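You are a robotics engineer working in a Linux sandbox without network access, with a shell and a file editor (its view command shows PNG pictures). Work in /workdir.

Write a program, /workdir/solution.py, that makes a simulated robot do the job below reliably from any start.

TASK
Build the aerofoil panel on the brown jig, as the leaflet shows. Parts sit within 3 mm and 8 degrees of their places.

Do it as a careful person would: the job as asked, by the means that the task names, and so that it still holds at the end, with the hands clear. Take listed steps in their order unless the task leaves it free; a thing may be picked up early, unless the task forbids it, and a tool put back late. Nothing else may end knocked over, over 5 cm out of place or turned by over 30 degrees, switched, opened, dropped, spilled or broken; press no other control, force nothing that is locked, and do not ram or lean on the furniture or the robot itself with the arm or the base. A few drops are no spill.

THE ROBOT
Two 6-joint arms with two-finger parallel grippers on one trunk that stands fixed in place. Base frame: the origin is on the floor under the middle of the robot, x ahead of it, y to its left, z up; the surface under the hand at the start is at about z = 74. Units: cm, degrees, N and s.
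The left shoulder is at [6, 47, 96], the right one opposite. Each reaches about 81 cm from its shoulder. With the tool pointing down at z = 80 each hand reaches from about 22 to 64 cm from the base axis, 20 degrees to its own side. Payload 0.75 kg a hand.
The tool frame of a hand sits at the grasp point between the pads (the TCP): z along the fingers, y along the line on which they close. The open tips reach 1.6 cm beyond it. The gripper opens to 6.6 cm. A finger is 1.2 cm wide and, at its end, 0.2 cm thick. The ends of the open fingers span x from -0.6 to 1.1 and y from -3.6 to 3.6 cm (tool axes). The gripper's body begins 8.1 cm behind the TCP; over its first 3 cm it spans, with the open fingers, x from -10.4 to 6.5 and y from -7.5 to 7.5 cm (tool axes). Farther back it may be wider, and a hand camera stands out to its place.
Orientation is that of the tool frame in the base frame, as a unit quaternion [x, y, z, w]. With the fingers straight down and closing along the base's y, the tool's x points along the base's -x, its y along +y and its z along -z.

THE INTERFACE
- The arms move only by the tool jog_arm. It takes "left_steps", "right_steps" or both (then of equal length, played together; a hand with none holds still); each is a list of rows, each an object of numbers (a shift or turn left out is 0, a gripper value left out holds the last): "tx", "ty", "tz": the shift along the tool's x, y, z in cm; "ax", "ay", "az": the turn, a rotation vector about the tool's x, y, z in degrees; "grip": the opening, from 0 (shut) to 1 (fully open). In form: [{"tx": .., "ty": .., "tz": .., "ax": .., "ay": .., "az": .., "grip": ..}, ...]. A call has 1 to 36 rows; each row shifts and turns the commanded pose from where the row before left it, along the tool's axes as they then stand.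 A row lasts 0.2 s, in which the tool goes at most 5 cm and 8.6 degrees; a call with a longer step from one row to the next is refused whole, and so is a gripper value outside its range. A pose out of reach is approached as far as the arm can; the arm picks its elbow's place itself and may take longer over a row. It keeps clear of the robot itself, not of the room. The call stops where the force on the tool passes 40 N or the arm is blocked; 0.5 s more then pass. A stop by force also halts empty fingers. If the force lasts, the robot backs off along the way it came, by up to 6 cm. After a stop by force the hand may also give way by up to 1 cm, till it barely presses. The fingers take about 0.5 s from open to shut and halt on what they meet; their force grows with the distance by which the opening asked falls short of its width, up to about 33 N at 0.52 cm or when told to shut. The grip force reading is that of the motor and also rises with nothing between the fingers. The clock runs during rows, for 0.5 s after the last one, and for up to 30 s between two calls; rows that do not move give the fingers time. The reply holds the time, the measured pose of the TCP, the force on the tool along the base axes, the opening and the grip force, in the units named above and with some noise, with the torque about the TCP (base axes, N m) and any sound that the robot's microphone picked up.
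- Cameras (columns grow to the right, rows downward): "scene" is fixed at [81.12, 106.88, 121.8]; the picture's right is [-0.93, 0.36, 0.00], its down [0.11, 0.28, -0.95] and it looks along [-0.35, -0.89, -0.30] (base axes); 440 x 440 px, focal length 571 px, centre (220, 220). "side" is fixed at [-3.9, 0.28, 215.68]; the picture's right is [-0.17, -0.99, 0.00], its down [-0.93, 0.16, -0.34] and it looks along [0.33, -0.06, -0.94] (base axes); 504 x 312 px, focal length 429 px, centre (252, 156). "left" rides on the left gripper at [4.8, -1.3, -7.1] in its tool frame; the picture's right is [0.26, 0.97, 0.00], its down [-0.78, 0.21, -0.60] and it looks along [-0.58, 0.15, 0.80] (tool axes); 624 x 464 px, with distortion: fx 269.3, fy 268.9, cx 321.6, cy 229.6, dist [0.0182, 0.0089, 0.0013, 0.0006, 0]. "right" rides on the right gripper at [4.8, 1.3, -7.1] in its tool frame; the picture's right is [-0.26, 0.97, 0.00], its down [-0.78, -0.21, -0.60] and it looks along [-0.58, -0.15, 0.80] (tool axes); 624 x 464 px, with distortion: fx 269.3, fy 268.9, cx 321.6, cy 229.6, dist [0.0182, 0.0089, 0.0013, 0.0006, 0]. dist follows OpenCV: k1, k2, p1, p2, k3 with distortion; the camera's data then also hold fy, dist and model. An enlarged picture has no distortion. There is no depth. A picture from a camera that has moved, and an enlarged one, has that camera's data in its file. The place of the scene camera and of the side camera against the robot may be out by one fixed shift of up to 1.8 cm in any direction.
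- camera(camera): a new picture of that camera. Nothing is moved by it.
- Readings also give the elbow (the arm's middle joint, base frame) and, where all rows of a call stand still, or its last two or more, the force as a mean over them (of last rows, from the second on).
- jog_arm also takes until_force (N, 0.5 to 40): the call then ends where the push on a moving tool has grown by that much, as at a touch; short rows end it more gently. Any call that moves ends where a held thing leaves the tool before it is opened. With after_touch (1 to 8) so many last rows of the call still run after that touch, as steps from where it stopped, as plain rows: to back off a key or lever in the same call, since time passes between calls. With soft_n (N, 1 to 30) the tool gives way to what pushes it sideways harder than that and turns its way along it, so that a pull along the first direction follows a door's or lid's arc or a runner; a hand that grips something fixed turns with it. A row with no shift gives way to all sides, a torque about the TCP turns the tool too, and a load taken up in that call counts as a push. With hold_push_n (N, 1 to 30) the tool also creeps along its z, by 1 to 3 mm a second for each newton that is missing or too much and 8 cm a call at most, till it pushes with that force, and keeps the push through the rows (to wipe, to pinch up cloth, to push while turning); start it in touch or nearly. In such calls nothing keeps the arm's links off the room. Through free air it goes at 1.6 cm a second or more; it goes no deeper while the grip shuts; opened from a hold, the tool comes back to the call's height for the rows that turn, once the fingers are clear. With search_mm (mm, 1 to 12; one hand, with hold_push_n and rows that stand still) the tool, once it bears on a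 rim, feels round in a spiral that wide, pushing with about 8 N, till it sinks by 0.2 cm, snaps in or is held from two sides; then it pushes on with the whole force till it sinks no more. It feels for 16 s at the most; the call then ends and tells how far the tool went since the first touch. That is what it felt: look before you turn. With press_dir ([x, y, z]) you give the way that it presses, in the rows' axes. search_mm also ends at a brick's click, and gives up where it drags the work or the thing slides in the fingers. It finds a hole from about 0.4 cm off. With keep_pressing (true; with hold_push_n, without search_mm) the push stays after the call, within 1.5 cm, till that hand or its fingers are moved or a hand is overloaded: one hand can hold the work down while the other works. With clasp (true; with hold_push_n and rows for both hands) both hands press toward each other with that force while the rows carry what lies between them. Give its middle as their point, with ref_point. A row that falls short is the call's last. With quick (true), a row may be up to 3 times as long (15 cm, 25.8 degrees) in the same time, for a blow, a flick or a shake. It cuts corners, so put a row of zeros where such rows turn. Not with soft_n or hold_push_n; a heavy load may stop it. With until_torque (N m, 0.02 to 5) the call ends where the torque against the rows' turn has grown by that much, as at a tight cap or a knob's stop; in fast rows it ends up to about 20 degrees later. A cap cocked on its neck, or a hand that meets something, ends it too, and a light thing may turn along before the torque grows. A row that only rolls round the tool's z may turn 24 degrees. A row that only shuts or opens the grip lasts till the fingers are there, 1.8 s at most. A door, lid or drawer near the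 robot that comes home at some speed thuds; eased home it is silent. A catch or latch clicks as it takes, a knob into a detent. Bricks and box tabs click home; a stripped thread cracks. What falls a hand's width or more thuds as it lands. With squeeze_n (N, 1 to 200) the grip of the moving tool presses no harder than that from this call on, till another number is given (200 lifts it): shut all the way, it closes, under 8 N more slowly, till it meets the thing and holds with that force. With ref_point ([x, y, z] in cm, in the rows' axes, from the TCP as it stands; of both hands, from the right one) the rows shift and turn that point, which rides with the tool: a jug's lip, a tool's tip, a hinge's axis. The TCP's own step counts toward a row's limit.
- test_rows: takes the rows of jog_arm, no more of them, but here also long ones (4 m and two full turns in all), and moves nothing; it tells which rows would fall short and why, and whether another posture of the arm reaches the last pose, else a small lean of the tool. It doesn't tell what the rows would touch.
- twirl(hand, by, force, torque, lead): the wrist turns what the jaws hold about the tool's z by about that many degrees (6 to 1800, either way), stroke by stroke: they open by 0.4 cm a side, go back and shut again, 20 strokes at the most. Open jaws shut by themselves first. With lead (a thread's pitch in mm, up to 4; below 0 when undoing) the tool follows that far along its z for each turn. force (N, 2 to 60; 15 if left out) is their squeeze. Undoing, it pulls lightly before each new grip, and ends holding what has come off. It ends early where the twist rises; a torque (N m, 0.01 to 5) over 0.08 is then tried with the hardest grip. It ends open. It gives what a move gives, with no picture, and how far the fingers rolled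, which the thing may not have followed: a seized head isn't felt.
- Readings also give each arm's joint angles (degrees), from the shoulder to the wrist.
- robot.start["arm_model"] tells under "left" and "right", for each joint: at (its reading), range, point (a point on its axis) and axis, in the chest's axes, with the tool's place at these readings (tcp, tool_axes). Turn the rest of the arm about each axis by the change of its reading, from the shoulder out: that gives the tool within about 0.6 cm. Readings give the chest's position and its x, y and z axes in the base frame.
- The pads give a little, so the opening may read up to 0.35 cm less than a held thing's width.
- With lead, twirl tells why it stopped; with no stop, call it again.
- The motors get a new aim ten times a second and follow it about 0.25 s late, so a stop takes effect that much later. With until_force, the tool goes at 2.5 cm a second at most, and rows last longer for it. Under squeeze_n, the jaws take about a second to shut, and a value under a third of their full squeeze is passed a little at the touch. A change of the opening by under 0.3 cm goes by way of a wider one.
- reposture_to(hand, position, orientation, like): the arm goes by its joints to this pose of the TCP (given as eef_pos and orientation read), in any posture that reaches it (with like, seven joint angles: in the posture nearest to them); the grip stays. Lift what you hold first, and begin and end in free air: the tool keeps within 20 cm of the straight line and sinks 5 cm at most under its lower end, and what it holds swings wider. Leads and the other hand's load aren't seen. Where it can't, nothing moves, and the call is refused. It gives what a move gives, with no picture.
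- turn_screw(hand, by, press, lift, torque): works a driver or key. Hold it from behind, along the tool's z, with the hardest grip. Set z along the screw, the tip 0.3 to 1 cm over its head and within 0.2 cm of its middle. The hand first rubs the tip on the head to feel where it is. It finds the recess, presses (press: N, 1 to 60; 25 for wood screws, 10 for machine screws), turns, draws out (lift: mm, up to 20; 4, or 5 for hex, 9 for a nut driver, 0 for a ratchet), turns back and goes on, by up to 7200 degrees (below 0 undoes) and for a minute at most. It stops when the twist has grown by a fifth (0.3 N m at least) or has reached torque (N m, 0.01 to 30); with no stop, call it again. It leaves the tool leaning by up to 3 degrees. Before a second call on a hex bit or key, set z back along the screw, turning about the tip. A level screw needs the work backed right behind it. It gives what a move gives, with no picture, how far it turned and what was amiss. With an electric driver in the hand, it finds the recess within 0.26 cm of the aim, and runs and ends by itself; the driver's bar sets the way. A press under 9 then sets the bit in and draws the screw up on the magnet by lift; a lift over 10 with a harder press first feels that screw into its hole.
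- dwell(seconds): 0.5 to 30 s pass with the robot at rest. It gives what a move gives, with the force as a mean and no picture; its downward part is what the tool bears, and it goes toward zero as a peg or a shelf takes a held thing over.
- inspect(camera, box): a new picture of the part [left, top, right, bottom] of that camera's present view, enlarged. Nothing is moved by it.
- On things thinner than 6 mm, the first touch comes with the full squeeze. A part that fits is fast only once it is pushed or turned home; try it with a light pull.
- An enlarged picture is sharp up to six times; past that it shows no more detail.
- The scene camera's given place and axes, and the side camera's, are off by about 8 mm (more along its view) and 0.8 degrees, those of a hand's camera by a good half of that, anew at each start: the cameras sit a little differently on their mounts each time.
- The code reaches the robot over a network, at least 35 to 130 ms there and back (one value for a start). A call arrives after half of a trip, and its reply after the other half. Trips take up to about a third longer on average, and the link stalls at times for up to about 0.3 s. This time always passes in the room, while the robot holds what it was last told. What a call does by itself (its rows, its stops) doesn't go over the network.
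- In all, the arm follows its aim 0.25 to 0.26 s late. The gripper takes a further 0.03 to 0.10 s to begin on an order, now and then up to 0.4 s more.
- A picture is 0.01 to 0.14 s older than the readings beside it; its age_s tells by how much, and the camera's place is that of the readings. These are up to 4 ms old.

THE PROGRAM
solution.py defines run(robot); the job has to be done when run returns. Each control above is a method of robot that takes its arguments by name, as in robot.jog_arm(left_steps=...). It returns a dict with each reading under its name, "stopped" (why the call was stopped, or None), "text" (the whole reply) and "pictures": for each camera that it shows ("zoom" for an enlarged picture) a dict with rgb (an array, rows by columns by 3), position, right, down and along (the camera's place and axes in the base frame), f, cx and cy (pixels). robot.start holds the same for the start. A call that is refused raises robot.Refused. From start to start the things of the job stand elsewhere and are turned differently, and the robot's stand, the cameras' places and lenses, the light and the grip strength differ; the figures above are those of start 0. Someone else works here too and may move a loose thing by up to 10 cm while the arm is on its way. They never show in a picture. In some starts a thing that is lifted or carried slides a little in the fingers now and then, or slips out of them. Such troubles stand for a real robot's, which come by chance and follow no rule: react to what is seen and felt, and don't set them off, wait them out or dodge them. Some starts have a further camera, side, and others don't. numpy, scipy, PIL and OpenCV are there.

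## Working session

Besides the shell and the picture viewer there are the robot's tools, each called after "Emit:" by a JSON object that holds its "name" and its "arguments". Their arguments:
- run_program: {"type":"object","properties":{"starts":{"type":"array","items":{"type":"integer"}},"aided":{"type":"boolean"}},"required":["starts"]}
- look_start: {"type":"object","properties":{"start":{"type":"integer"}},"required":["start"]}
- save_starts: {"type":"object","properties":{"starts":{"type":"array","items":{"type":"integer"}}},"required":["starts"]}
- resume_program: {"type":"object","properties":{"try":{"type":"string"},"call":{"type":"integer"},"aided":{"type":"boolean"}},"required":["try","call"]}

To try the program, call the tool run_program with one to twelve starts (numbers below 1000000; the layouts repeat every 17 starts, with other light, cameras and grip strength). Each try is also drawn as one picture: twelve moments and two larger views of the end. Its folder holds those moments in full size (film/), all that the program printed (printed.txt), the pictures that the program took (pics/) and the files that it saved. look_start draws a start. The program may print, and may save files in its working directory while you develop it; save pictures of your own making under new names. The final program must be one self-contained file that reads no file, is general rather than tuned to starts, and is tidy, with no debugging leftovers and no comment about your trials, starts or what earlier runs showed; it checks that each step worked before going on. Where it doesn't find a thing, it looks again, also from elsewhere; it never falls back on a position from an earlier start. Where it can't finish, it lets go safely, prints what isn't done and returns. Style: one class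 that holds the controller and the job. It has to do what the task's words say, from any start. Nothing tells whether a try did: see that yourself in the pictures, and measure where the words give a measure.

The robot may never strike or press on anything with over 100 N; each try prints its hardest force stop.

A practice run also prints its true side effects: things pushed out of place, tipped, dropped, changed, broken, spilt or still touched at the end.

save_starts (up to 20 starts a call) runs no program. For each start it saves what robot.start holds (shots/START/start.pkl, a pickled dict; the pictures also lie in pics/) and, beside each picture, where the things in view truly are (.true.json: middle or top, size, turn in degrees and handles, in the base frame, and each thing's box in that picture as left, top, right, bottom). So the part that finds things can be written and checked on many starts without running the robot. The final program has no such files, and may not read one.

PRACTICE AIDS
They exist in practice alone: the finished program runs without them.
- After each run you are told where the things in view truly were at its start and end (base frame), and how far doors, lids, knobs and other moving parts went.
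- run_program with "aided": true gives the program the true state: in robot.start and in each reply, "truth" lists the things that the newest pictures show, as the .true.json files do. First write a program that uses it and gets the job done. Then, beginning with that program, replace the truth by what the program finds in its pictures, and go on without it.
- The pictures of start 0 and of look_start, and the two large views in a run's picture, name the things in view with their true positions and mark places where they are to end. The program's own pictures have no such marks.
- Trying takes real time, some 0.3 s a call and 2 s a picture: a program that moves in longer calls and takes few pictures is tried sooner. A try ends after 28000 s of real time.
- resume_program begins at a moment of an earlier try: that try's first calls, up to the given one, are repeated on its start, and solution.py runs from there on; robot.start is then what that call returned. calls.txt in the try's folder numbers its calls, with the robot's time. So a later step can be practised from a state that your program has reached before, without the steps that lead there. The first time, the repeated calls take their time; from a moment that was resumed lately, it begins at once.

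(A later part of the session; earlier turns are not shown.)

View /workdir/tmp/m.png

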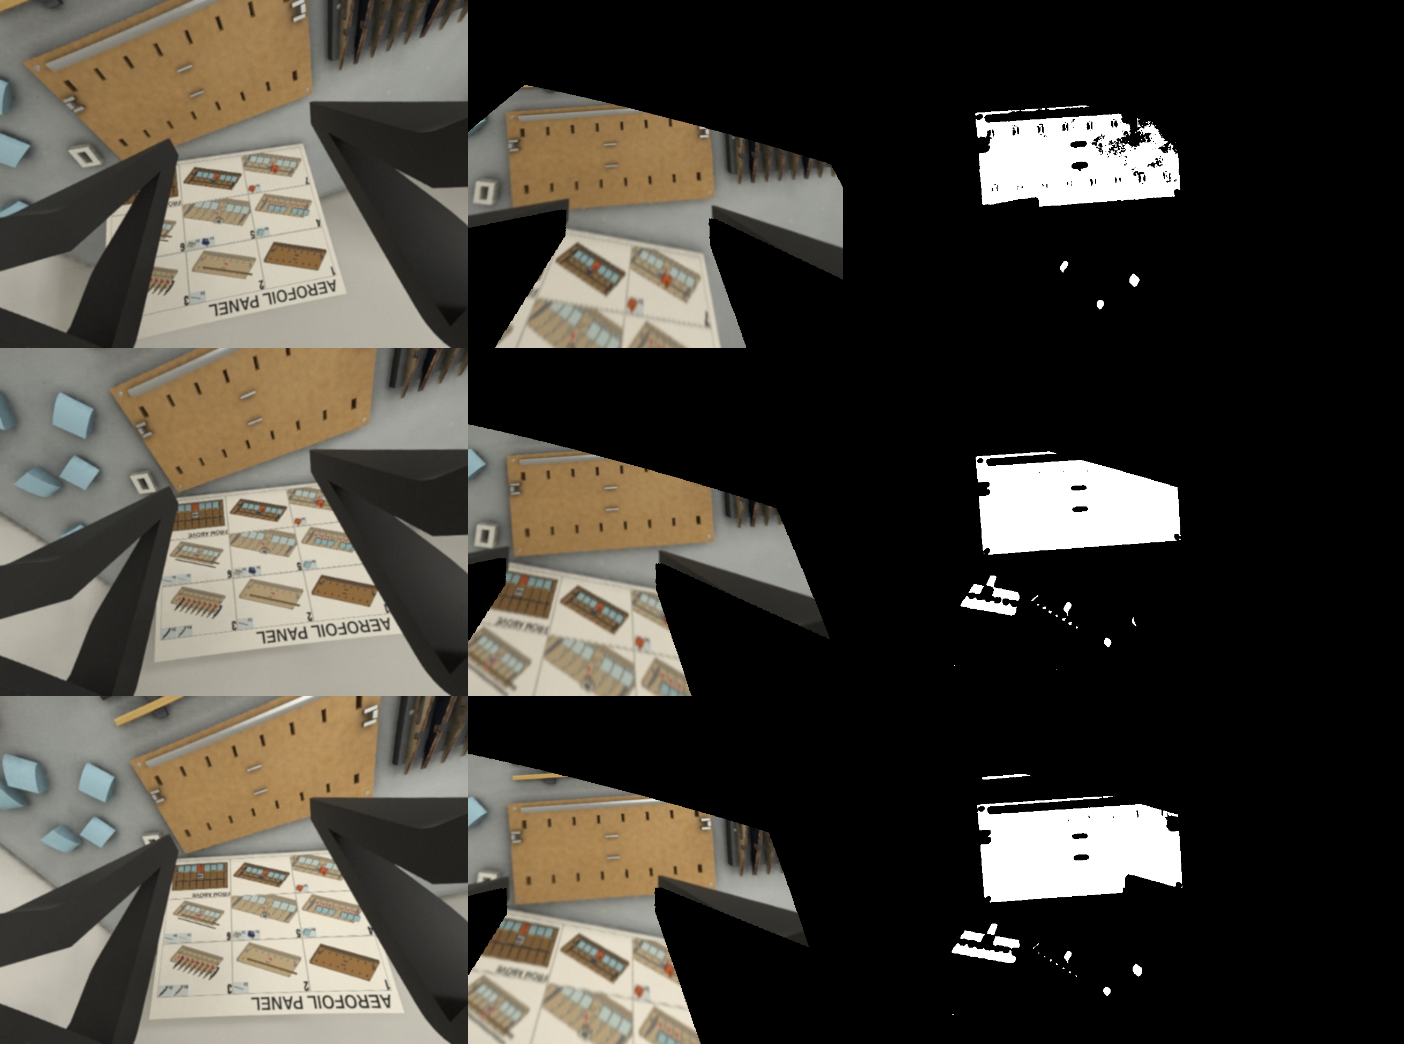

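```bash
cd /workdir; ls; ls dev; wc -l src/*.py; cat src/e_core.py
```

```text
__pycache__
dev
dv.sh
mk.sh
mont.py
pics
rs.py
runs
shots
solution.py
src
start0
tmp
a1.py
a10.py
a11.py
a12.py
a13.py
a2.py
a3.py
a4.py
a5.py
a6.py
a7.py
a8.py
a9.py
b1.py
b10.py
b2.py
b3.py
b4.py
b5.py
b6.py
b7.py
b8.py
b9.py
c1.py
c2.py
c3.py
c4.py
c5.py
c6.py
c7.py
c8.py
c9.py
cat.py
cp.py
d1.py
d2.py
d3.py
d4.py
d5.py
d6.py
e1.py
e2.py
e3.py
e30.py
e4.py
e5.py
e6.py
e7.py
e8.py
e9.py
ed.py
eq.py
exp_base.py
f1.py
f2.py
f3.py
f4.py
f5.py
f6.py
fin.py
fs.py
g1.py
g2.py
g3.py
g4.py
g5.py
h1.py
k0.py
k1.py
k2.py
k3.py
lib.py
m1.py
m2.py
m3.py
m4.py
n1.py
n2.py
n3.py
n4.py
n5.py
n6.py
n7.py
n8.py
n9.py
off.py
ofit.py
old
p0_geom.py
p1.py
p1_arm.py
q1.py
r1.py
r2.py
r3.py
r4.py
r5.py
s1.py
sag.py
t.sh
t1.py
tailpics.py
us.py
us2.py
v.py
w1.py
w2.py
   299 src/a_geom.py
   162 src/b_view.py
   111 src/c_arm.py
   118 src/d_kinds.py
   169 src/d_shapes.py
   357 src/e_core.py
   422 src/f_find.py
   160 src/g_plan.py
   337 src/h_move.py
   195 src/i_job.py
   160 src/x1.py
     5 src/x2.py
    27 src/x3.py
    12 src/x4.py
    31 src/y_debug.py
     4 src/z_run.py
  2569 total


class Failed(Exception):
    """A step did not work."""


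TROUBLE = Failed, ArithmeticError, IndexError, ValueError, cv2.error     # also those of pictures that make no sense


class PanelBuilder:
    RELAY = 12      # what a change of hands costs in a plan

    def __init__(self, robot):
        self.robot = robot
        self.right, self.left = self.arms = Arm("right", robot.start), Arm("left", robot.start)
        self.jig, self.board, self.fittings = Thing(jig()), Shape(), Shape()
        self.board.add_solid(self.jig.shape.solids[0][0])
        self.fittings.solids = self.jig.shape.solids[1:]
        self.room, self.trunk, self.leaflet = Thing(room()), Thing(trunk(), np.eye(4)), Thing(leaflet())
        self.rack, self.stand = Thing(rack()), Thing(stand())
        for arm in self.arms:
            arm.body = Thing(gripper(6.6), arm.tool())
        self.things = [self.jig, self.room, self.trunk, self.leaflet, self.rack, self.stand,
                       self.right.body, self.left.body]
        self.kinds, self.steps, self.known_pairs = kinds(), leaflet_steps(), {}
        self.hints = []         # kinds of parts, each with a spot that is worth a closer look
        self.failures = 0       # in the present step
        self.tried = []         # the arms and grasps that it has reached with
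        self.reference = self.jig.shape
        self.random = np.random.default_rng(0)
        per_arm = [2.0] * 6 + [0.12] * 3 + [0.4] * 3 + [0.1] * 3
        self.covariance = np.diag(np.array(per_arm * 2 + [5.0, 5.0, 5.0]) ** 2)

    # ------------------------------------------------------------ calls

    def call(self, name, **arguments):
        try:
            reply = getattr(self.robot, name)(**arguments)
        except self.robot.Refused as refusal:
            raise Failed(f"a call was refused: {refusal}")
        for arm in self.arms:
            arm.update(reply)
        self.move_hands()
        return reply

    def move_hands(self):
        """Brings the places of the hands, and of what they hold, up to date."""
        for arm in self.arms:
            arm.body.shape, arm.body.place = gripper(opened(arm.width, 0)), arm.tool()
            if arm.held:
                arm.held.place = arm.tool() @ arm.hold

    def holder(self, thing):
        return next((arm for arm in self.arms if arm.held is thing), None)

    def other(self, arm):
        return self.arms[1 - self.arms.index(arm)]

    def drive(self, arm, aims, rest=0, width=None, **options):
        """Leads an arm's aim through joint postures, a row for each, and rests for some rows."""
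        tools = arm.forward(np.r_[[arm.aim], np.reshape(aims, (-1, 6)), np.zeros((0, 6))])
        steps = np.r_[log6(inv(tools[:-1]) @ tools[1:]) if len(aims) else np.zeros((0, 6)), np.zeros((rest, 6))]
        rows = [dict(zip(("tx", "ty", "tz", "ax", "ay", "az"), map(float, step))) for step in steps]
        if width is not None:
            rows[0]["grip"] = float(np.clip(width / 6.6, 0, 1))
        for first in range(0, len(rows), 36):
            reply = self.call("jog_arm", **{arm.name + "_steps": rows[first:first + 36]}, **options)
            if "the robot's body" in reply["text"]:
                self.trunk.place = shift(0.5) @ self.trunk.place    # it needs more room than was thought
            if reply["stopped"] or "out of reach" in reply["text"]:
                arm.aim, arm.slack, arm.adrift, arm.parked = arm.q + arm.droop(arm.q), np.zeros(6), True, False
                raise Failed(f"the {arm.name} arm did not finish a move: {reply['stopped'] or 'out of reach'}")
        for aim in aims:
            arm.aim, arm.slack, arm.parked = aim, np.clip(arm.slack + aim - arm.aim, -Arm.PLAY, Arm.PLAY), False

    def pin(self, arm):
        """Rows only shift the aim; where it is in doubt, this sets it outright, a little above the hand."""
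        arm.aim, arm.slack = arm.q + arm.droop(arm.q) - [0, 1.5, 0, 0, 0, 0], -Arm.PLAY * [0, 1, 0, 0, 0, 0]
        tool = arm.forward(arm.aim)
        self.call("reposture_to", hand=arm.name, position=tool[:3, 3].tolist(),
                  like=np.insert(arm.aim * arm.signs, 2, 0).tolist(),
                  orientation=Rotation.from_matrix(tool[:3, :3]).as_quat().tolist())
        arm.adrift = False

    @staticmethod
    def spaced(arm, corners, step=3.0, turn=6.0):
        """Postures along straight lines in the joints, close enough together to be rows."""
        path = []
        for a, b in zip(corners[:-1], corners[1:]):
            tools = arm.forward(np.linspace(a, b, 11))
            distance, angle = apart(tools[:-1], tools[1:])
            count = int(np.ceil(max(10 * distance.max() / step, 10 * angle.max() / turn, abs(b - a).max() / 8, 1e-3)))
            path.extend(np.linspace(a, b, count + 1)[1:])

    def follow(self, arm, postures, load, **options):
        """Takes the joints through postures, each aimed ahead by what its weight, a load and its friction swallow."""
        slack, last, aims = arm.slack, arm.q, []
        for q in postures:
            slack = np.where(abs(q - last) > 0.04, Arm.PLAY * np.sign(q - last), slack)
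            aims.append(q + arm.droop(q) + load + slack)
            last = np.where(abs(q - last) > 0.04, q, last)
        self.drive(arm, self.spaced(arm, [arm.aim] + aims, 4.5, 8), **options)

    def clearance(self, shape, places, skip=(), far=1.5):
        """How near a shape comes to the things at each of its places, up to far."""
        others = [thing for thing in self.things if thing not in skip and thing.place is not None]
        rooms = [thing.shape.clearance(shape, inv(thing.place) @ places, far) for thing in others]
        return np.min([np.full(len(places), far)] + rooms, 0)

    def free_room(self, arm, tools, width=None):
        """The clearance of a hand and of what it holds."""
        skip = (arm.held, arm.body)
        room = self.clearance(gripper(opened(arm.width if width is None else width, 0)), tools, skip)
        other = self.other(arm)
        room = np.fmin(room, elbow_room(arm, arm.joints(tools), other, other.q))
        return room if arm.held is None else np.minimum(room, self.clearance(arm.held.shape, tools @ arm.hold, skip))

    def route(self, arm, goal, width):
        """Postures that lead a hand to a goal through free air: straight if it can be, else over a net of others."""
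        nodes = np.array([arm.q, goal])
        ends = arm.tool(nodes)
        rooms = self.free_room(arm, ends, width)

        def free(postures):
            tools = arm.tool(postures)
            distance, angle = apart(ends[:, None], tools)
            need = np.minimum((rooms[:, None] - 0.15 + 0.08 * distance + 0.008 * angle).min(0), 1.2)
            return self.free_room(arm, tools, width) >= need

        if rooms[1] < 0:
            raise Failed(f"there is no room for the {arm.name} hand at a pose")
        if free(self.spaced(arm, nodes, 1.5, 4)).all():
            return nodes
        back = np.array([3, 7, 12])
        drawn_back = arm.joints(np.r_[backed(ends[:, None], back), ends[:, None] @ shift(z=-back),
                                      shift(z=back) @ ends[:, None]])
        others = np.r_[drawn_back.reshape(-1, 6), [(q[0], -5, 100, 0, 80, q[5]) for q in nodes],
                       np.repeat(nodes, 15, 0) + self.random.normal(0, [5, 4, 7, 8, 8, 12], (30, 6)),
                       np.linspace(*nodes, 60)
                       + self.random.normal([0, -8, 0, 0, 0, 0], [14, 8, 10, 10, 12, 25], (60, 6))]
        others = others[arm.room(others) > 0]
        nodes = np.r_[nodes, others[free(others)]]
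        lengths, checked = np.linalg.norm((nodes[:, None] - nodes) * [1, 1, 0.8, 0.4, 0.5, 0.3], axis=2) + 4, set()
        for _ in range(250):
            path = shortest_path(lengths, 0, 1)[1]
            if not path:
                break
            leg = next((leg for leg in zip(path[:-1], path[1:]) if leg not in checked), None)
            if leg is None:
                return nodes[path]
            checked.add(leg)
            if not free(self.spaced(arm, nodes[list(leg)], 1.5, 4)).all():
                lengths[leg] = lengths[leg[::-1]] = np.inf
        raise Failed(f"the {arm.name} arm has no free way")

    def travel(self, arm, goal, rest=2, width=None):
        if arm.adrift:
            self.pin(arm)
        arm.trim = np.eye(4)
        posture = arm.joints(goal)
        if arm.room(posture) < -2:
            raise Failed(f"a pose is out of the {arm.name} arm's reach")
        if width is not None and width < arm.width - 0.3:
            self.grip(arm, width)
        self.follow(arm, self.spaced(arm, self.route(arm, posture, width)), 0, rest=rest, width=width)
        arm.sag = arm.load()
        if arm.held:
            self.check_grip(arm)

    def grip(self, arm, width):
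        self.drive(arm, [], 1, width)

    # ------------------------------------------------------------ looking

    def look(self, arm):
        view = View(self.robot.camera(camera=arm.name)["pictures"][arm.name])
        view.arm, view.q, view.camera = arm, arm.q.copy(), arm.tool() @ arm.mount
        view.fingers, view.free = carry(inv(arm.mount), arm.body.shape.triangles), view.valid.copy()
        for triangle in view.pixel(view.fingers):
            cv2.fillConvexPoly(view.free, np.clip(triangle, -3000, 3000).astype(np.int32), 0)
        return view

    def screens(self, view, but=None):
        """The triangles of all things but one, in a camera's frame."""
        others = [thing for thing in self.things if thing not in (but, view.arm.body) and thing.place is not None]
        return np.concatenate([view.fingers] + [carry(inv(view.camera) @ thing.place, thing.shape.triangles)
                                                for thing in others])

    def seat_camera(self, arm, view):
        """Finds the camera's true place on the hand from the outline of the open fingers."""
        shape, expected, nothing = fingers(arm.width), inv(arm.mount), np.zeros((0, 3, 3))
        across = np.arange(-1.4, 1.41, 0.07)
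        places = expected @ shift(*grid(across, across, np.arange(-1.6, 1.61, 0.2)))
        start = places[view.scores(view.edges(shape, expected, nothing, 6), places, 2).argmax()]
        fit = view.fit(shape, expected, doubt(0.5, 0.3), nothing, (5, 3, 2), start)
        if fit.share > 0.6:
            arm.mount = inv(fit.place)
        return fit.share > 0.6

    def fit_jig(self, view, expected, spread, start):
        """The jig's fit in a picture, and the spread that it allowed for: a wider one if that fits much better."""
        screens, wider = self.screens(view, self.jig), spread + doubt(0.3, 0.2)
        fit = view.fit(self.reference, expected, spread, screens, (5, 3, 2), start)
        if fit.share < 0.7 and fit.count > 10:
            outline = view.edges(self.reference, expected, screens, 6)
            guesses = expected @ shift(*self.random.normal(0, 0.5, (3, 2000)))
            start, _ = self.climb(lambda places: view.scores(outline, places, 1.5), guesses, [0.15] * 3 + [0.1] * 3, 3)
            other = view.fit(self.reference, expected, wider, screens, (5, 3, 2), start)
            if other.share > fit.share + 0.12:
                return other, wider
        return fit, spread

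    def calibrate(self, view, start=None):
        """Finds the jig in a picture and learns from it how the arm differs from its readings."""
        arm, first = view.arm, 15 * self.arms.index(view.arm)
        nudges = np.r_[np.zeros((1, 18)), np.eye(18) * 0.01]
        cameras = arm.calibrated(view.q, arm.errors + nudges[:, :15]) @ arm.mount
        places = inv(cameras) @ self.jig.place @ shift(nudges[:, 15], nudges[:, 16]) @ spin("z", nudges[:, 17])
        expected, J = places[0], np.zeros((6, 33))
        J[:, np.r_[first:first + 15, 30:33]] = log6(inv(expected) @ places[1:]).T / 0.01
        A = adjoint(inv(expected))
        spread = J @ self.covariance @ J.T + A @ doubt(0.04, 0.08) @ A.T
        (place, left_over, share, _, count), spread = self.fit_jig(view, expected, spread, start)
        if share < 0.45 or count < 40:
            return False
        gain = self.covariance @ J.T @ np.linalg.inv(spread)
        change = gain @ log6(inv(expected) @ place)
        self.covariance = self.covariance - gain @ (spread - left_over) @ gain.T
        for k, each in enumerate(self.arms):
            each.errors = each.errors + change[15 * k:15 * k + 15]
        self.jig.place = self.jig.place @ shift(*change[30:32]) @ spin("z", change[32])
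        view.camera = self.jig.place @ inv(place)
        arm.trim = view.camera @ inv(arm.calibrated(view.q, arm.errors) @ arm.mount)
        self.move_hands()
        return True

    def from_above(self, view, z, x=(20, 85), y=(-70, 50), step=0.1):
        """The picture laid out on a level plane: colours, which cells the camera sees, and their places."""
        cells = np.stack(np.meshgrid(np.arange(*x, step), np.arange(*y, step), [z], indexing="ij"), -1)[:, :, 0]
        seen = carry(inv(view.camera), cells)
        pixels = view.pixel(seen)
        visible = (view.sample(view.free, pixels) > 0) & view.inside(pixels) & (seen[..., 2] > 2)
        return np.log(view.sample(view.tone, pixels)), visible, cells

    def find_jig(self, view):
        """The brown board's rough place in the room, and the jig's place in the camera's frame if its slots show."""
        colour, seen, cells = self.from_above(view, TABLE + BOARD)
        clipped, grey = colour[..., 0] > np.log(272), np.median(np.log(view.tone[view.free > 0]), 0)
        red, green, blue = np.moveaxis(colour - grey, 2, 0)
        warm = np.where(clipped, red - blue > 0.15, (red - blue > 0.3) & (red - green > 0.05))
        brown = (seen & warm & (red - green < 0.5)).astype(np.uint8)
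        brown = cv2.morphologyEx(brown, cv2.MORPH_CLOSE, np.ones((9, 9), np.uint8))
        brown = cv2.morphologyEx(brown, cv2.MORPH_OPEN, np.ones((35, 35), np.uint8))
        outlines = cv2.findContours(brown, cv2.RETR_EXTERNAL, cv2.CHAIN_APPROX_SIMPLE)[0]
        if not outlines:
            return None, None
        outline = max(outlines, key=cv2.contourArea)
        corners = cells[0, 0, :2] + 0.1 * cv2.boxPoints(cv2.minAreaRect(outline))[:, ::-1]
        short = min(corners[1] - corners[0], corners[2] - corners[1], key=np.linalg.norm)
        yaw = wrap(2 * np.degrees(np.arctan2(short[1], short[0]))) / 2
        rough = shift(*corners.mean(0), TABLE + BOARD) @ spin("z", yaw)
        board = cv2.erode(cv2.fillConvexPoly(0 * brown, cv2.convexHull(outline), 1), np.ones((15, 15), np.uint8))
        dark = cv2.morphologyEx(colour[..., 0], cv2.MORPH_BLACKHAT, np.ones((15, 15), np.uint8)) > 0.35
        _, _, stats, middles = cv2.connectedComponentsWithStats((dark & seen).astype(np.uint8) & board)
        spots = np.array([(*(cells[0, 0, :2] + 0.1 * middle[::-1]), TABLE + BOARD)
                          for middle, stat in zip(middles[1:], stats[1:]) if 25 < stat[4] < 200]).reshape(-1, 3)
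        slots = np.array([(x, y, 0) for x in TABS for y in STATIONS])
        if len(spots) < 10 or cv2.contourArea(outline) < 55000:
            return rough, None
        nearest = np.linalg.norm(carry(rough, slots)[:, None] - spots, axis=2).argmin(1)
        flat = (view.project(spots[nearest]) - view.centre) / view.f
        agree = cv2.findHomography(slots[:, :2], flat, cv2.RANSAC, 2.5 / view.f)[1].ravel() > 0
        if agree.sum() < 10:
            return rough, None
        guess = inv(view.camera) @ rough
        _, turn, move = cv2.solvePnP(slots[agree], flat[agree], np.eye(3), None, cv2.Rodrigues(guess[:3, :3])[0],
                                     guess[:3, 3:].copy(), True)
        return rough, pose(move.ravel(), cv2.Rodrigues(turn)[0])

    def viewpoint(self, arm, target, distance, yaw=0, lean=0, toward=None):
        """A free pose, as near to the wanted one as can be, from which the camera sees a point past the fingers."""
        outward = np.degrees(np.arctan2(*(target - arm.shoulder)[1::-1]))
        toward = outward if toward is None else toward
        turns, leans, towards = grid(np.arange(-180, 180, 20), np.arange(0, 56, 5), [toward, outward])
        costs = abs(turns) / 4 + abs(leans - lean) + 15 * (towards != toward)
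        ahead = arm.mount[:3, 3] * [1, 0, 1] + distance * unit([-0.2, 0, 1])
        poses = pose(target) @ leaning(yaw + turns, leans, towards) @ pose(-ahead)
        good = np.nonzero(arm.room(arm.joints(poses)) > 4)[0]
        for some in np.array_split(good[np.argsort(costs[good])], 12):
            free = some[self.free_room(arm, poses[some], 6.6) > 1.4] if len(some) else some
            if len(free):
                return poses[free[0]]
        raise Failed(f"the {arm.name} arm has no view of a place")

    def park(self, arm):
        """Takes a hand out of the way; if the other hand bars it, that one goes first."""
        if not arm.parked:
            try:
                self.travel(arm, arm.home, 0)
            except Failed:
                self.travel(self.other(arm), self.other(arm).home, 0)
                self.travel(arm, arm.home, 0)
            arm.parked = True

    def picture_of(self, arm, target, distance, *attitude):
        """A picture of a point; if the arm does not get there, it tries from a little elsewhere."""
        for change in (0, 1.5, 3):
            try:
                self.park(self.other(arm))
                spot = target + self.random.normal(size=3) * [change, change, 0]
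                self.travel(arm, self.viewpoint(arm, spot, distance + change, *attitude), width=6.6)
                return self.look(arm)
            except Failed:
                self.recover()
        raise Failed(f"the {arm.name} camera does not get a view of a place")

    def sight_jig(self, arm):
        """Looks over the table, and again at whatever is brown, till the jig shows well enough to calibrate on."""
        for y, x in zip(*grid((-5, -25, 15), (52, 40, 64))):
            target = np.array([x, y, TABLE]) if self.jig.place is None else self.jig.place[:3, 3]
            for _ in range(3):
                try:
                    view = self.picture_of(arm, target, 38)
                except Failed:
                    break
                rough, start = self.find_jig(view)
                if rough is None:
                    break
                if start is not None:
                    self.jig.place = rough if self.jig.place is None else self.jig.place
                    if self.calibrate(view, start):
                        return
                target = rough[:3, 3] + self.random.normal(size=3) * [2, 2, 0]
        raise Failed("the jig was not found")

    def get_bearings(self):
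        """Finds the jig and calibrates both arms on it."""
        for arm in self.arms:
            if not self.seat_camera(arm, View(self.robot.start["pictures"][arm.name])):
                self.park(arm)
                self.seat_camera(arm, self.look(arm))
        for arm in self.arms:
            self.sight_jig(arm)
            self.furnish()
            for y, distance, yaw, lean, toward in ((6, 26, 0, 0, 0), (12, 19, 0, 0, 0), (8, 20, 0, 25, 0),
                                                   (8, 20, 40, 0, 40), (4, 20, 80, 25, 90), (4, 20, 130, 20, 40),
                                                   (8, 19, 180, 35, 0)):
                target = carry(self.jig.place, (0, y * arm.side, 0))
                self.calibrate(self.picture_of(arm, target, distance, -arm.side * yaw, lean, -arm.side * toward))
        along = self.covariance[:, 30:]
        self.covariance = self.covariance - along @ np.linalg.solve(along[30:], along.T)
        self.furnish()

    def furnish(self):
        """Sets the room by the jig, and keeps the hands off the space behind it till the leaflet has been found."""
        self.room.place, self.leaflet.place = self.jig.place, self.jig.place @ shift(12, 0, -BOARD)
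```

```bash
cd /workdir; cat src/b_view.py; cat dev/lib.py; cat dev/r4.py
```

```text
# ---------------------------------------------------------------- pictures

Fit = namedtuple("Fit", "place spread share quality count")


def grown(mask, size):
    return cv2.dilate(mask.astype(np.uint8), np.ones((size, size), np.uint8)) > 0


def closed(mask, size):
    """A mask with its gaps filled; ~closed(~mask) is one without its specks."""
    return ~grown(~grown(mask, size), size)


class View:
    """One picture without distortion. Its camera's place in the room and what screens the view are set by its taker."""

    maps = {}

    def __init__(self, picture):
        self.f, self.centre = float(picture["f"]), np.array([picture["cx"], picture["cy"]]) - 0.5
        axes = np.c_[picture["right"], picture["down"], picture["along"]]
        self.camera = pose(picture["position"], Rotation.from_matrix(axes).as_matrix())
        self.rgb = picture["rgb"].astype(np.float32)
        self.height, self.width = self.rgb.shape[:2]
        self.valid = np.ones((self.height, self.width), np.uint8)
        if "dist" in picture:
            key = (self.f, picture["fy"], *self.centre, *picture["dist"])
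            if key not in View.maps:
                K = np.array([[self.f, 0, self.centre[0]], [0, picture["fy"], self.centre[1]], [0, 0, 1]])
                ideal = K.copy()
                ideal[1, 1] = self.f
                View.maps[key] = cv2.initUndistortRectifyMap(
                    K, np.array(picture["dist"], float), None, ideal, (self.width, self.height), cv2.CV_32FC1)
            self.rgb = cv2.remap(self.rgb, *View.maps[key], cv2.INTER_CUBIC, borderMode=cv2.BORDER_REPLICATE).clip(0)
            self.valid = cv2.remap(self.valid, *View.maps[key], cv2.INTER_NEAREST)
        self.valid = cv2.erode(self.valid, np.ones((7, 7), np.uint8), borderValue=0)
        self.tone = cv2.GaussianBlur(self.rgb, (0, 0), 0.6) + 25.0

    def pixel(self, points):
        """Pixels of points that are given in the camera's frame."""
        return self.f * points[..., :2] / np.maximum(points[..., 2:], 1e-3) + self.centre

    def project(self, points):
        return self.pixel(carry(inv(self.camera), points))

    def ground(self, pixels, z):
        """Where the rays of pixels meet a level plane."""
        flat = (np.asarray(pixels, float) - self.centre) / self.f
        rays = np.concatenate([flat, np.ones(flat.shape[:-1] + (1,))], -1) @ self.camera[:3, :3].T
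        return self.camera[:3, 3] + rays * (z - self.camera[2, 3]) / np.minimum(rays[..., 2:], -1e-3)

    def inside(self, pixels):
        u, v = np.moveaxis(np.round(np.clip(pixels, -1, 9999)).astype(int), -1, 0)
        ok = (u >= 0) & (v >= 0) & (u < self.width) & (v < self.height)
        ok[ok] = self.valid[v[ok], u[ok]] > 0
        return ok

    @staticmethod
    def sample(image, pixels):
        if not pixels.size:
            return np.zeros(pixels.shape[:-1] + image.shape[2:], image.dtype)
        pixels = np.clip(pixels, -9, 9999).astype(np.float32)
        flat = pixels.reshape(len(pixels), -1, 2)
        values = cv2.remap(image, flat[..., 0], flat[..., 1], cv2.INTER_LINEAR, borderMode=cv2.BORDER_REPLICATE)
        return values.reshape(pixels.shape[:-1] + image.shape[2:])

    def silhouette(self, shape, place, mask=None, corner=(0, 0)):
        """Paints the solids of a shape, whose place is in the camera's frame, into a mask with this corner."""
        mask = np.zeros_like(self.valid) if mask is None else mask
        for cloud, _ in shape.solids:
            seen = carry(place, cloud)
            pixels = np.clip(self.pixel(seen[seen[:, 2] > 1]) - corner, -4000, 4000)
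            if len(pixels) > 2:
                cv2.fillConvexPoly(mask, cv2.convexHull(np.round(pixels * 4).astype(np.int32)), 1, shift=2)
        return mask

    def edges(self, shape, place, screens, spacing=3.0):
        """Points on the edges of a shape that the camera sees, their normals in the picture, and their edges' numbers.

        The shape's place and the other triangles that may hide it are given in the camera's frame."""
        depth = max(6.0, np.linalg.norm(carry(place, shape.edges[:, 0]), axis=1).mean())
        points, index = shape.points(spacing * depth / self.f)
        edges = shape.edges[index]
        toward = unit(inv(place)[:3, 3] - points)
        facing = np.stack([(edges[:, 2] * toward).sum(1), (edges[:, 3] * toward).sum(1)], 1)
        keep = (facing.max(1) > 0.03) & (shape.sharp[index] | (facing.min(1) <= 0.03))
        seen = carry(place, points)
        keep &= (seen[:, 2] > 2) & self.inside(self.pixel(seen))
        keep[keep] = ~hidden(seen[keep], np.concatenate([screens, carry(place, shape.triangles)]))
        tangent = self.pixel(carry(place, points + 0.01 * unit(edges[:, 1] - edges[:, 0]))) - self.pixel(seen)
        keep &= np.linalg.norm(tangent, axis=1) * seen[:, 2] / self.f > 0.002
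        return points[keep], unit(tangent[keep])[:, ::-1] * [1, -1], index[keep]

    @staticmethod
    def rarity(normals):
        """Weights for edge points, so that the few that run across count as much as the many that run along."""
        bins = (np.arctan2(*normals.T) % np.pi / np.pi * 12).astype(int) % 12
        counts = np.bincount(bins, minlength=12)
        weights = 1 / (8 + counts + np.roll(counts, 1) + np.roll(counts, -1))[bins]
        return weights / weights.sum()

    def steps_across(self, pixels, normals, reach):
        """For each point the three clearest colour steps along its normal: offsets and strengths."""
        offsets = np.arange(-reach - 1.5, reach + 1.6, 0.5)
        along = normals[:, ::-1] * [1, -1]
        line = pixels[:, None] + offsets[:, None] * normals[:, None]
        tone = sum(self.sample(self.tone, line + k * along[:, None]) for k in (-1.2, 0, 1.2)) / 3
        slope = tone[:, 2:] - tone[:, :-2]
        size = np.linalg.norm(slope, axis=2)
        slope = slope / cv2.blur(tone, (9, 1))[:, 1:-1]
        strength = np.linalg.norm(slope + 1.5 * (slope - slope.mean(2, keepdims=True)), axis=2)
        before, here, after = size[:, :-2], size[:, 1:-1], size[:, 2:]
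        peaks = np.where((here >= before) & (here > after), strength[:, 1:-1], 0)
        exact = offsets[2:-2] + 0.25 * (before - after) / np.minimum(before - 2 * here + after, -1e-9)
        best = np.argsort(-peaks, axis=1)[:, :3]
        return np.take_along_axis(exact, best, 1), np.take_along_axis(peaks, best, 1)

    def fit(self, shape, expected, spread, screens, reaches=(4, 2), start=None):
        """Lays a shape's edges on those of the picture. Its place is in the camera's frame, its spread in its own.

        The shape may also show a little stouter or slimmer than it is, and points of one edge count for less each.
        Gives the place, its covariance, and the share (plain and by rarity) and number of the points found."""
        prior = np.pad(np.linalg.inv(spread), (0, 1))
        prior[6, 6] = 0.025 ** -2
        place = expected if start is None else start
        for reach in reaches:
            points, normals, index = self.edges(shape, place, screens)
            if len(points) < 8:
                return Fit(expected, spread, 0.0, 0.0, 0)
            seen = carry(place, points)
            offsets, strengths = self.steps_across(self.pixel(seen), normals, reach)
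            clarity = np.clip((strengths - 0.035) / 0.1, 0, 1) / (1 + np.bincount(index)[index, None] / 10)
            slope = np.c_[normals, -(normals * seen[:, :2]).sum(1) / seen[:, 2]] * (self.f / seen[:, 2:])
            slope = slope @ place[:3, :3]
            J = np.c_[slope, np.radians(np.cross(points, slope)), (slope * unit(shape.edges[index, 2:].sum(1))).sum(1)]
            x, gone, rows = np.zeros(7), np.r_[log6(inv(expected) @ place), 0], np.arange(len(points))
            for k in range(9):
                misses = offsets - (J @ x)[:, None]
                weights = clarity * np.exp(-(misses / max(0.7, 1.2 * reach * 0.75 ** k)) ** 2)
                best = weights.argmax(1)
                miss, weight = misses[rows, best], weights[rows, best] / 0.5
                H = prior + J.T @ (J * weight[:, None])
                x += np.linalg.solve(H, J.T @ (weight * miss) - prior @ (gone + x))
            place = place @ exp6(x[:6])
        found = ((abs(misses) < 0.9) & (strengths > 0.05)).any(1)
        quality = (np.exp(-(misses / 0.9) ** 2) * np.clip(strengths / 0.1, 0, 1) ** 2).max(1) @ self.rarity(normals)
        return Fit(place, np.linalg.inv(H)[:6, :6], found.mean(), quality, int(found.sum()))

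    def scores(self, outline, places, width):
        """How clear a step there is, about width pixels wide, under edge points at each of many places."""
        points, normals, _ = outline
        smooth = np.log(cv2.GaussianBlur(self.tone, (0, 0), 0.6 * width))
        smooth += 1.5 * (smooth - smooth.mean(2, keepdims=True))
        result = []
        for batch in np.array_split(places, len(places) // 2000 + 1):
            pixels = self.pixel(carry(batch, points))
            step = self.sample(smooth, pixels + width * normals) - self.sample(smooth, pixels - width * normals)
            result.append((np.tanh(np.linalg.norm(step, axis=2) / 0.5) * self.inside(pixels)) @ self.rarity(normals))
        return np.concatenate(result)
import pickle,time,sys
exec(''.join(open(f'/workdir/src/{n}.py').read() for n in('a_geom','b_view','c_arm','d_shapes','d_kinds','e_core','f_find','g_plan','h_move','i_job','y_debug')))
def load_shots(run):
    out={}
    for k,s in pickle.load(open(f'/workdir/runs/{run}/log.pkl','rb'))[1].items():
        v=View(s['pic']);v.camera,v.fingers,v.zoom,v.info=s['camera'],s['fingers'],s['zoom'],s;out[k]=v;v.free=v.valid.copy()
        for t in v.pixel(v.fingers): cv2.fillConvexPoly(v.free,np.clip(t,-3000,3000).astype(np.int32),0)
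    return out
def ortho(v,T,u,w,ppc=90,name=None,items=()):
    "plane x-z of the frame T (in room)"
    U,W=np.meshgrid(np.arange(*u,1/ppc),np.arange(w[1],w[0],-1/ppc))
    P=carry(T,np.stack([U,0*U,W],-1))
    im=np.clip(v.sample(v.rgb,v.project(P)),0,255)
    im=(255*(im/255)**.7).astype(np.uint8).copy()
    for a in range(int(np.ceil(u[0])),int(u[1])+1):
        x=int(round((a-u[0])*ppc));im[::4,min(x,im.shape[1]-1)]=(255,0,0);cv2.putText(im,str(a),(x+2,12),0,.45,(255,0,0))
    for a in range(int(np.ceil(w[0])),int(w[1])+1):
        y=int(round((w[1]-a)*ppc));im[min(y,im.shape[0]-1),::4]=(255,0,0);cv2.putText(im,str(a),(2,y-2),0,.45,(255,0,0))
    for poly in items:
        for a,b in zip(poly,np.roll(poly,-1,0)):
            for t in np.linspace(0,1,int(np.linalg.norm(np.subtract(a,b))*ppc/4)+2):
                p=np.array(a)*(1-t)+np.array(b)*t
                x,y=int(round((p[0]-u[0])*ppc)),int(round((w[1]-p[1])*ppc))
                if 0<=x<im.shape[1] and 0<=y<im.shape[0]: im[y,x]=(0,255,0)
    if name: Image.fromarray(im).save(name)
    return im
def tile(ims,cols,name,scale=1):
    h=max(i.shape[0] for i in ims);w=max(i.shape[1] for i in ims)
    M=np.zeros((h*((len(ims)+cols-1)//cols),w*cols,3),np.uint8)
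    for k,i in enumerate(ims): M[k//cols*h:k//cols*h+i.shape[0],k%cols*w:k%cols*w+i.shape[1]]=i
    Image.fromarray(cv2.resize(M,None,fx=scale,fy=scale,interpolation=cv2.INTER_AREA)).save(name)
def bundle(make,par,free,views,places,reaches=(6,4,3,2,2),sig=(.15,.25),extra=None,part=(1,1,.01,.01,.01,5),world=None):
    """places: of the shape in each camera (start); world: the shape's place in the room (common prior)"""
    par=dict(par);places=list(places);nv=len(views)
    for reach in reaches:
        S=make(par);others=[make({**par,f:par[f]+1e-4}) for f in free];obs=[]
        for v,T in zip(views,places):
            scr=v.fingers if extra is None else np.concatenate([v.fingers,carry(inv(v.camera),extra)])
            P,N=v.edges(S,T,scr,2)
            a,b=S.edges[:,0],S.edges[:,1];d=b-a
            t=np.clip(((P[:,None]-a)*d).sum(2)/np.maximum((d*d).sum(1),1e-9),0,1);i=np.linalg.norm(a+t[...,None]*d-P[:,None],axis=2).argmin(1);t=t[np.arange(len(P)),i][:,None]
            D=np.array([(o.edges[i,0]*(1-t)+o.edges[i,1]*t-P)/1e-4 for o in others]).reshape(len(free),len(P),3)
            C=carry(T,P);z=v.zoom**.7;o,s=v.steps_across(v.pixel(C),N,reach*z)
            g=np.c_[N,-(N*C[:,:2]).sum(1)/C[:,2]]*(v.f/C[:,2:])@T[:3,:3]
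            obs.append((o/z,np.clip((s-.03)/.08,0,1),np.c_[g,np.radians(np.cross(P,g)),np.einsum('knd,nd->nk',D,g)]/z))
        x=np.zeros(6*nv+6+len(free))
        for it in range(12):
            w0=max(.5,reach*1.0*.75**it);H=np.eye(len(x))*1.;b=np.zeros(len(x));st=[]
            ii=np.arange(6*nv,6*nv+6);H[ii,ii]+=1/np.array(part)**2
            for k,(o,s,A) in enumerate(obs):
                ii=np.r_[6*k:6*k+6,6*nv+6:len(x)]
                r=o-(A@x[ii])[:,None];w=s*np.exp(-(r/w0)**2);j=w.argmax(1);a=np.arange(len(j));r=r[a,j];w=w[a,j]
                H[np.ix_(ii,ii)]+=A.T@(A*w[:,None])*2;b[ii]+=A.T@(w*r)*2;st.append((len(r),(w>.2).mean(),np.sqrt((w*r*r).sum()/max(w.sum(),1e-9))))
                e=log6(inv(places[k])@inv(views[k].camera)@world);W=np.linalg.inv(doubt(*sig));ii=np.r_[6*k:6*k+6,6*nv:6*nv+6];A=np.c_[np.eye(6),-np.eye(6)]
                H[np.ix_(ii,ii)]+=A.T@W@A;b[ii]+=A.T@W@(e-A@x[ii])
            x+=np.linalg.solve(H,b)
        places=[T@exp6(x[6*k:6*k+6]) for k,T in enumerate(places)];world=world@exp6(x[6*nv:6*nv+6])
        for i,f in enumerate(free): par[f]+=x[6*nv+6+i]
    sd=np.sqrt(np.diag(np.linalg.inv(H)))[6*nv+6:]
    print(' '.join(f'{k}={par[k]:.3f}'+(f'({s:.2f})' if s>.012 else '') for k,s in zip(free,sd)))
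    print(' '.join(f'[{n} {a:.2f} {r:.2f}]' for n,a,r in st), log6(world))
    print(np.array([log6(inv(world)@v.camera@T) for v,T in zip(views,places)]))
    return par,places,world
def search(v,S,world,r=.8,dyaw=20):
    best=None
    for yaw in np.arange(-dyaw,dyaw+1,5):
        T=inv(v.camera)@world@spin('z',yaw);a=np.arange(-r,r+.01,.08);Ts=T@shift(*grid(a,a))
        s=v.scores(*v.edges(S,T,v.fingers,6),Ts,2*v.zoom**.7)
        if best is None or s.max()>best[0]: best=s.max(),Ts[s.argmax()]
    return best[1]

import json,glob
class Stub: pass
def builder(st,J=None):
    r=Stub();r.start=pickle.load(open(f'/workdir/shots/{st%17}/start.pkl','rb'));B=PanelBuilder(r)
    if J is not None: B.jig.place=J;B.furnish()
    return B
def truth(st):
    T={}
    for f in glob.glob(f'/workdir/shots/{st%17}/pics/*.true.json'):
        for t in json.load(open(f))['things']: T[tuple(t['centre'])]=t
    return list(T.values())
def load_run(run):
    d=pickle.load(open(f'/workdir/runs/{run}/log.pkl','rb'))
    files=sorted((f for f in glob.glob(f'/workdir/runs/{run}/pics/*.png') if not os.path.basename(f).startswith('000')),key=lambda f:int(os.path.basename(f).split('_')[0]))
    ns=sorted(d['scenes']);d['files']=dict(zip(ns,files[len(files)-len(ns):]));return d
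_B={}
def scene(run,n,d=None):
    "builder with the world as at picture n, and the view"
    d=d or load_run(run);s=d['scenes'][n];f=d['files'][n]
    pic=json.load(open(f[:-3]+'json'));pic['rgb']=np.array(Image.open(f).convert('RGB'))
    st=int(run.split('start')[1].split('_')[0]);B=_B.get(st) or builder(st);_B[st]=B
    B.things=B.things[:8];B.jig.place=s['jig'];B.reference=B.jig.shape
    if s['jig'] is not None: B.furnish()
    for k,T in s['fixtures'].items(): getattr(B,k).place=T
    for a,(w,T) in zip(B.arms,s['bodies']): a.body.shape,a.body.place,a.width,a.held=gripper(opened(w,0)),T,w,None
    arm=getattr(B,s['arm']);arm.mount=s['mount']
    for name,T,seated,held in s['things']:
        t=Thing(B.kinds[name].shape,T,B.kinds[name]);t.seat=True if seated else None;B.things.append(t)
        if seated and 'rib' in name: B.reference=Shape().add(B.reference,np.eye(4)).add(t.shape,inv(B.jig.place)@T)
        if held:
            a=arm if s['hold'] is not None else B.other(arm);a.held=t;a.hold=inv(a.body.place)@T
    v=View(pic);v.camera,v.arm=s['camera'],arm;v.fingers=carry(inv(arm.mount),arm.body.shape.triangles);v.free=v.valid.copy()
    for t in v.pixel(v.fingers): cv2.fillConvexPoly(v.free,np.clip(t,-3000,3000).astype(np.int32),0)
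    return B,v
def draw(B,v,scale=1,gamma=.75):
    im=(255*(np.clip(v.rgb,0,255)/255)**gamma).astype(np.uint8);im=cv2.resize(im,None,fx=scale,fy=scale,interpolation=cv2.INTER_CUBIC)
    for t in B.things:
        if t.place is None or not len(t.shape.edges): continue
        T=inv(v.camera)@t.place;P,_,_=v.edges(t.shape,T,B.screens(v,t),3.5/scale)
        c=(255,0,255) if B.holder(t) else (0,255,255) if t.kind and t.seat is None else (0,255,0)
        for u in (v.pixel(carry(T,P))+.5)*scale-.5: im[int(round(u[1])),int(round(u[0]))]=c
    return im
from lib import *
rng=np.random.default_rng(0);tot=np.zeros((4,2),int)
for r in sorted(glob.glob('/workdir/runs/0[34]*_start*')):
    if not any(os.path.basename(r).startswith(a) for a in ('031','033','037','043','044','046','047')): continue
    try: st=int(r.split('start')[1])
    except: continue
    B=builder(st)
    for arm in B.arms:
        fs=sorted(glob.glob(r+f'/pics/*_{arm.name}.png'),key=lambda f:int(f.split('/')[-1].split('_')[0]))
        fs=[f for f in fs if int(f.split('/')[-1].split('_')[0])<45][1:2]
        for f in fs:
            pic=json.load(open(f[:-3]+'json'));rgb=np.array(Image.open(f).convert('RGB')).astype(float);o=''
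            for k,g in enumerate(([1,1,1],[.88,1,1.08],[1.1,1,.88],[.6,.6,.6])):
                pic['rgb']=np.clip(rgb*g,0,255);v=View(pic);v.free=v.valid.copy()
                for t in v.pixel(carry(inv(arm.mount),gripper(6.6).triangles)): cv2.fillConvexPoly(v.free,np.clip(t,-3000,3000).astype(np.int32),0)
                a,b=B.find_jig(v);tot[k]+=[b is not None,1];o+='+' if b is not None else 'r' if a is not None else '-'
            if o!='++++': print(os.path.basename(r),os.path.basename(f),o,flush=True)
print(tot)
```

```bash
cd /workdir; grep -n "def find_jig" -A 14 tmp/src_046/e_core.py; ls runs | sed 's/_start.*//' | sort | uniq -c | tail -30; ls runs/056_start332/pics | head -40; ls runs/056_start332
```

```text
234:    def find_jig(self, view):
235-        """The brown board's rough place in the room, and the jig's place in the camera's frame if its slots show."""
236-        colour, seen, cells = self.from_above(view, TABLE + BOARD)
237-        red, green, blue = np.moveaxis(colour, 2, 0)
238-        clipped = red > np.log(272)
239-        warm = np.where(clipped, red - blue > 0.15, (red - blue > 0.35) & (red - green > 0.05))
240-        brown = (seen & warm & (red - green < 0.5)).astype(np.uint8)
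241-        brown = cv2.morphologyEx(brown, cv2.MORPH_CLOSE, np.ones((9, 9), np.uint8))
242-        brown = cv2.morphologyEx(brown, cv2.MORPH_OPEN, np.ones((35, 35), np.uint8))
243-        outlines = cv2.findContours(brown, cv2.RETR_EXTERNAL, cv2.CHAIN_APPROX_SIMPLE)[0]
244-        if not outlines:
245-            return None, None
246-        outline = max(outlines, key=cv2.contourArea)
247-        corners = cells[0, 0, :2] + 0.1 * cv2.boxPoints(cv2.minAreaRect(outline))[:, ::-1]
248-        short = min(corners[1] - corners[0], corners[2] - corners[1], key=np.linalg.norm)
      1 016
      1 017
      1 018
      1 019
      1 020
      1 021
      1 022
      1 023
      1 024
      1 025
      4 026
      8 027
     12 028
     12 029
      1 030
     12 031
      8 032
     12 033
     12 037
     10 038
      1 039
      1 040
      1 041
      1 042
     12 043
     12 044
      6 045
     12 046
     12 047
     12 056
000_left.json
000_left.png
000_right.json
000_right.png
000_scene.json
000_scene.png
000_side.json
000_side.png
006_right.json
006_right.png
009_right.json
009_right.png
011_right.json
011_right.png
013_right.json
013_right.png
016_right.json
016_right.png
018_right.json
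018_right.png
020_right.json
020_right.png
023_right.json
023_right.png
025_right.json
025_right.png
027_right.json
027_right.png
030_right.json
030_right.png
032_right.json
032_right.png
034_right.json
034_right.png
037_right.json
037_right.png
039_right.json
039_right.png
041_right.json
041_right.png
calls.txt
film
film.png
pics
printed.txt
solution.py
trace.txt
```

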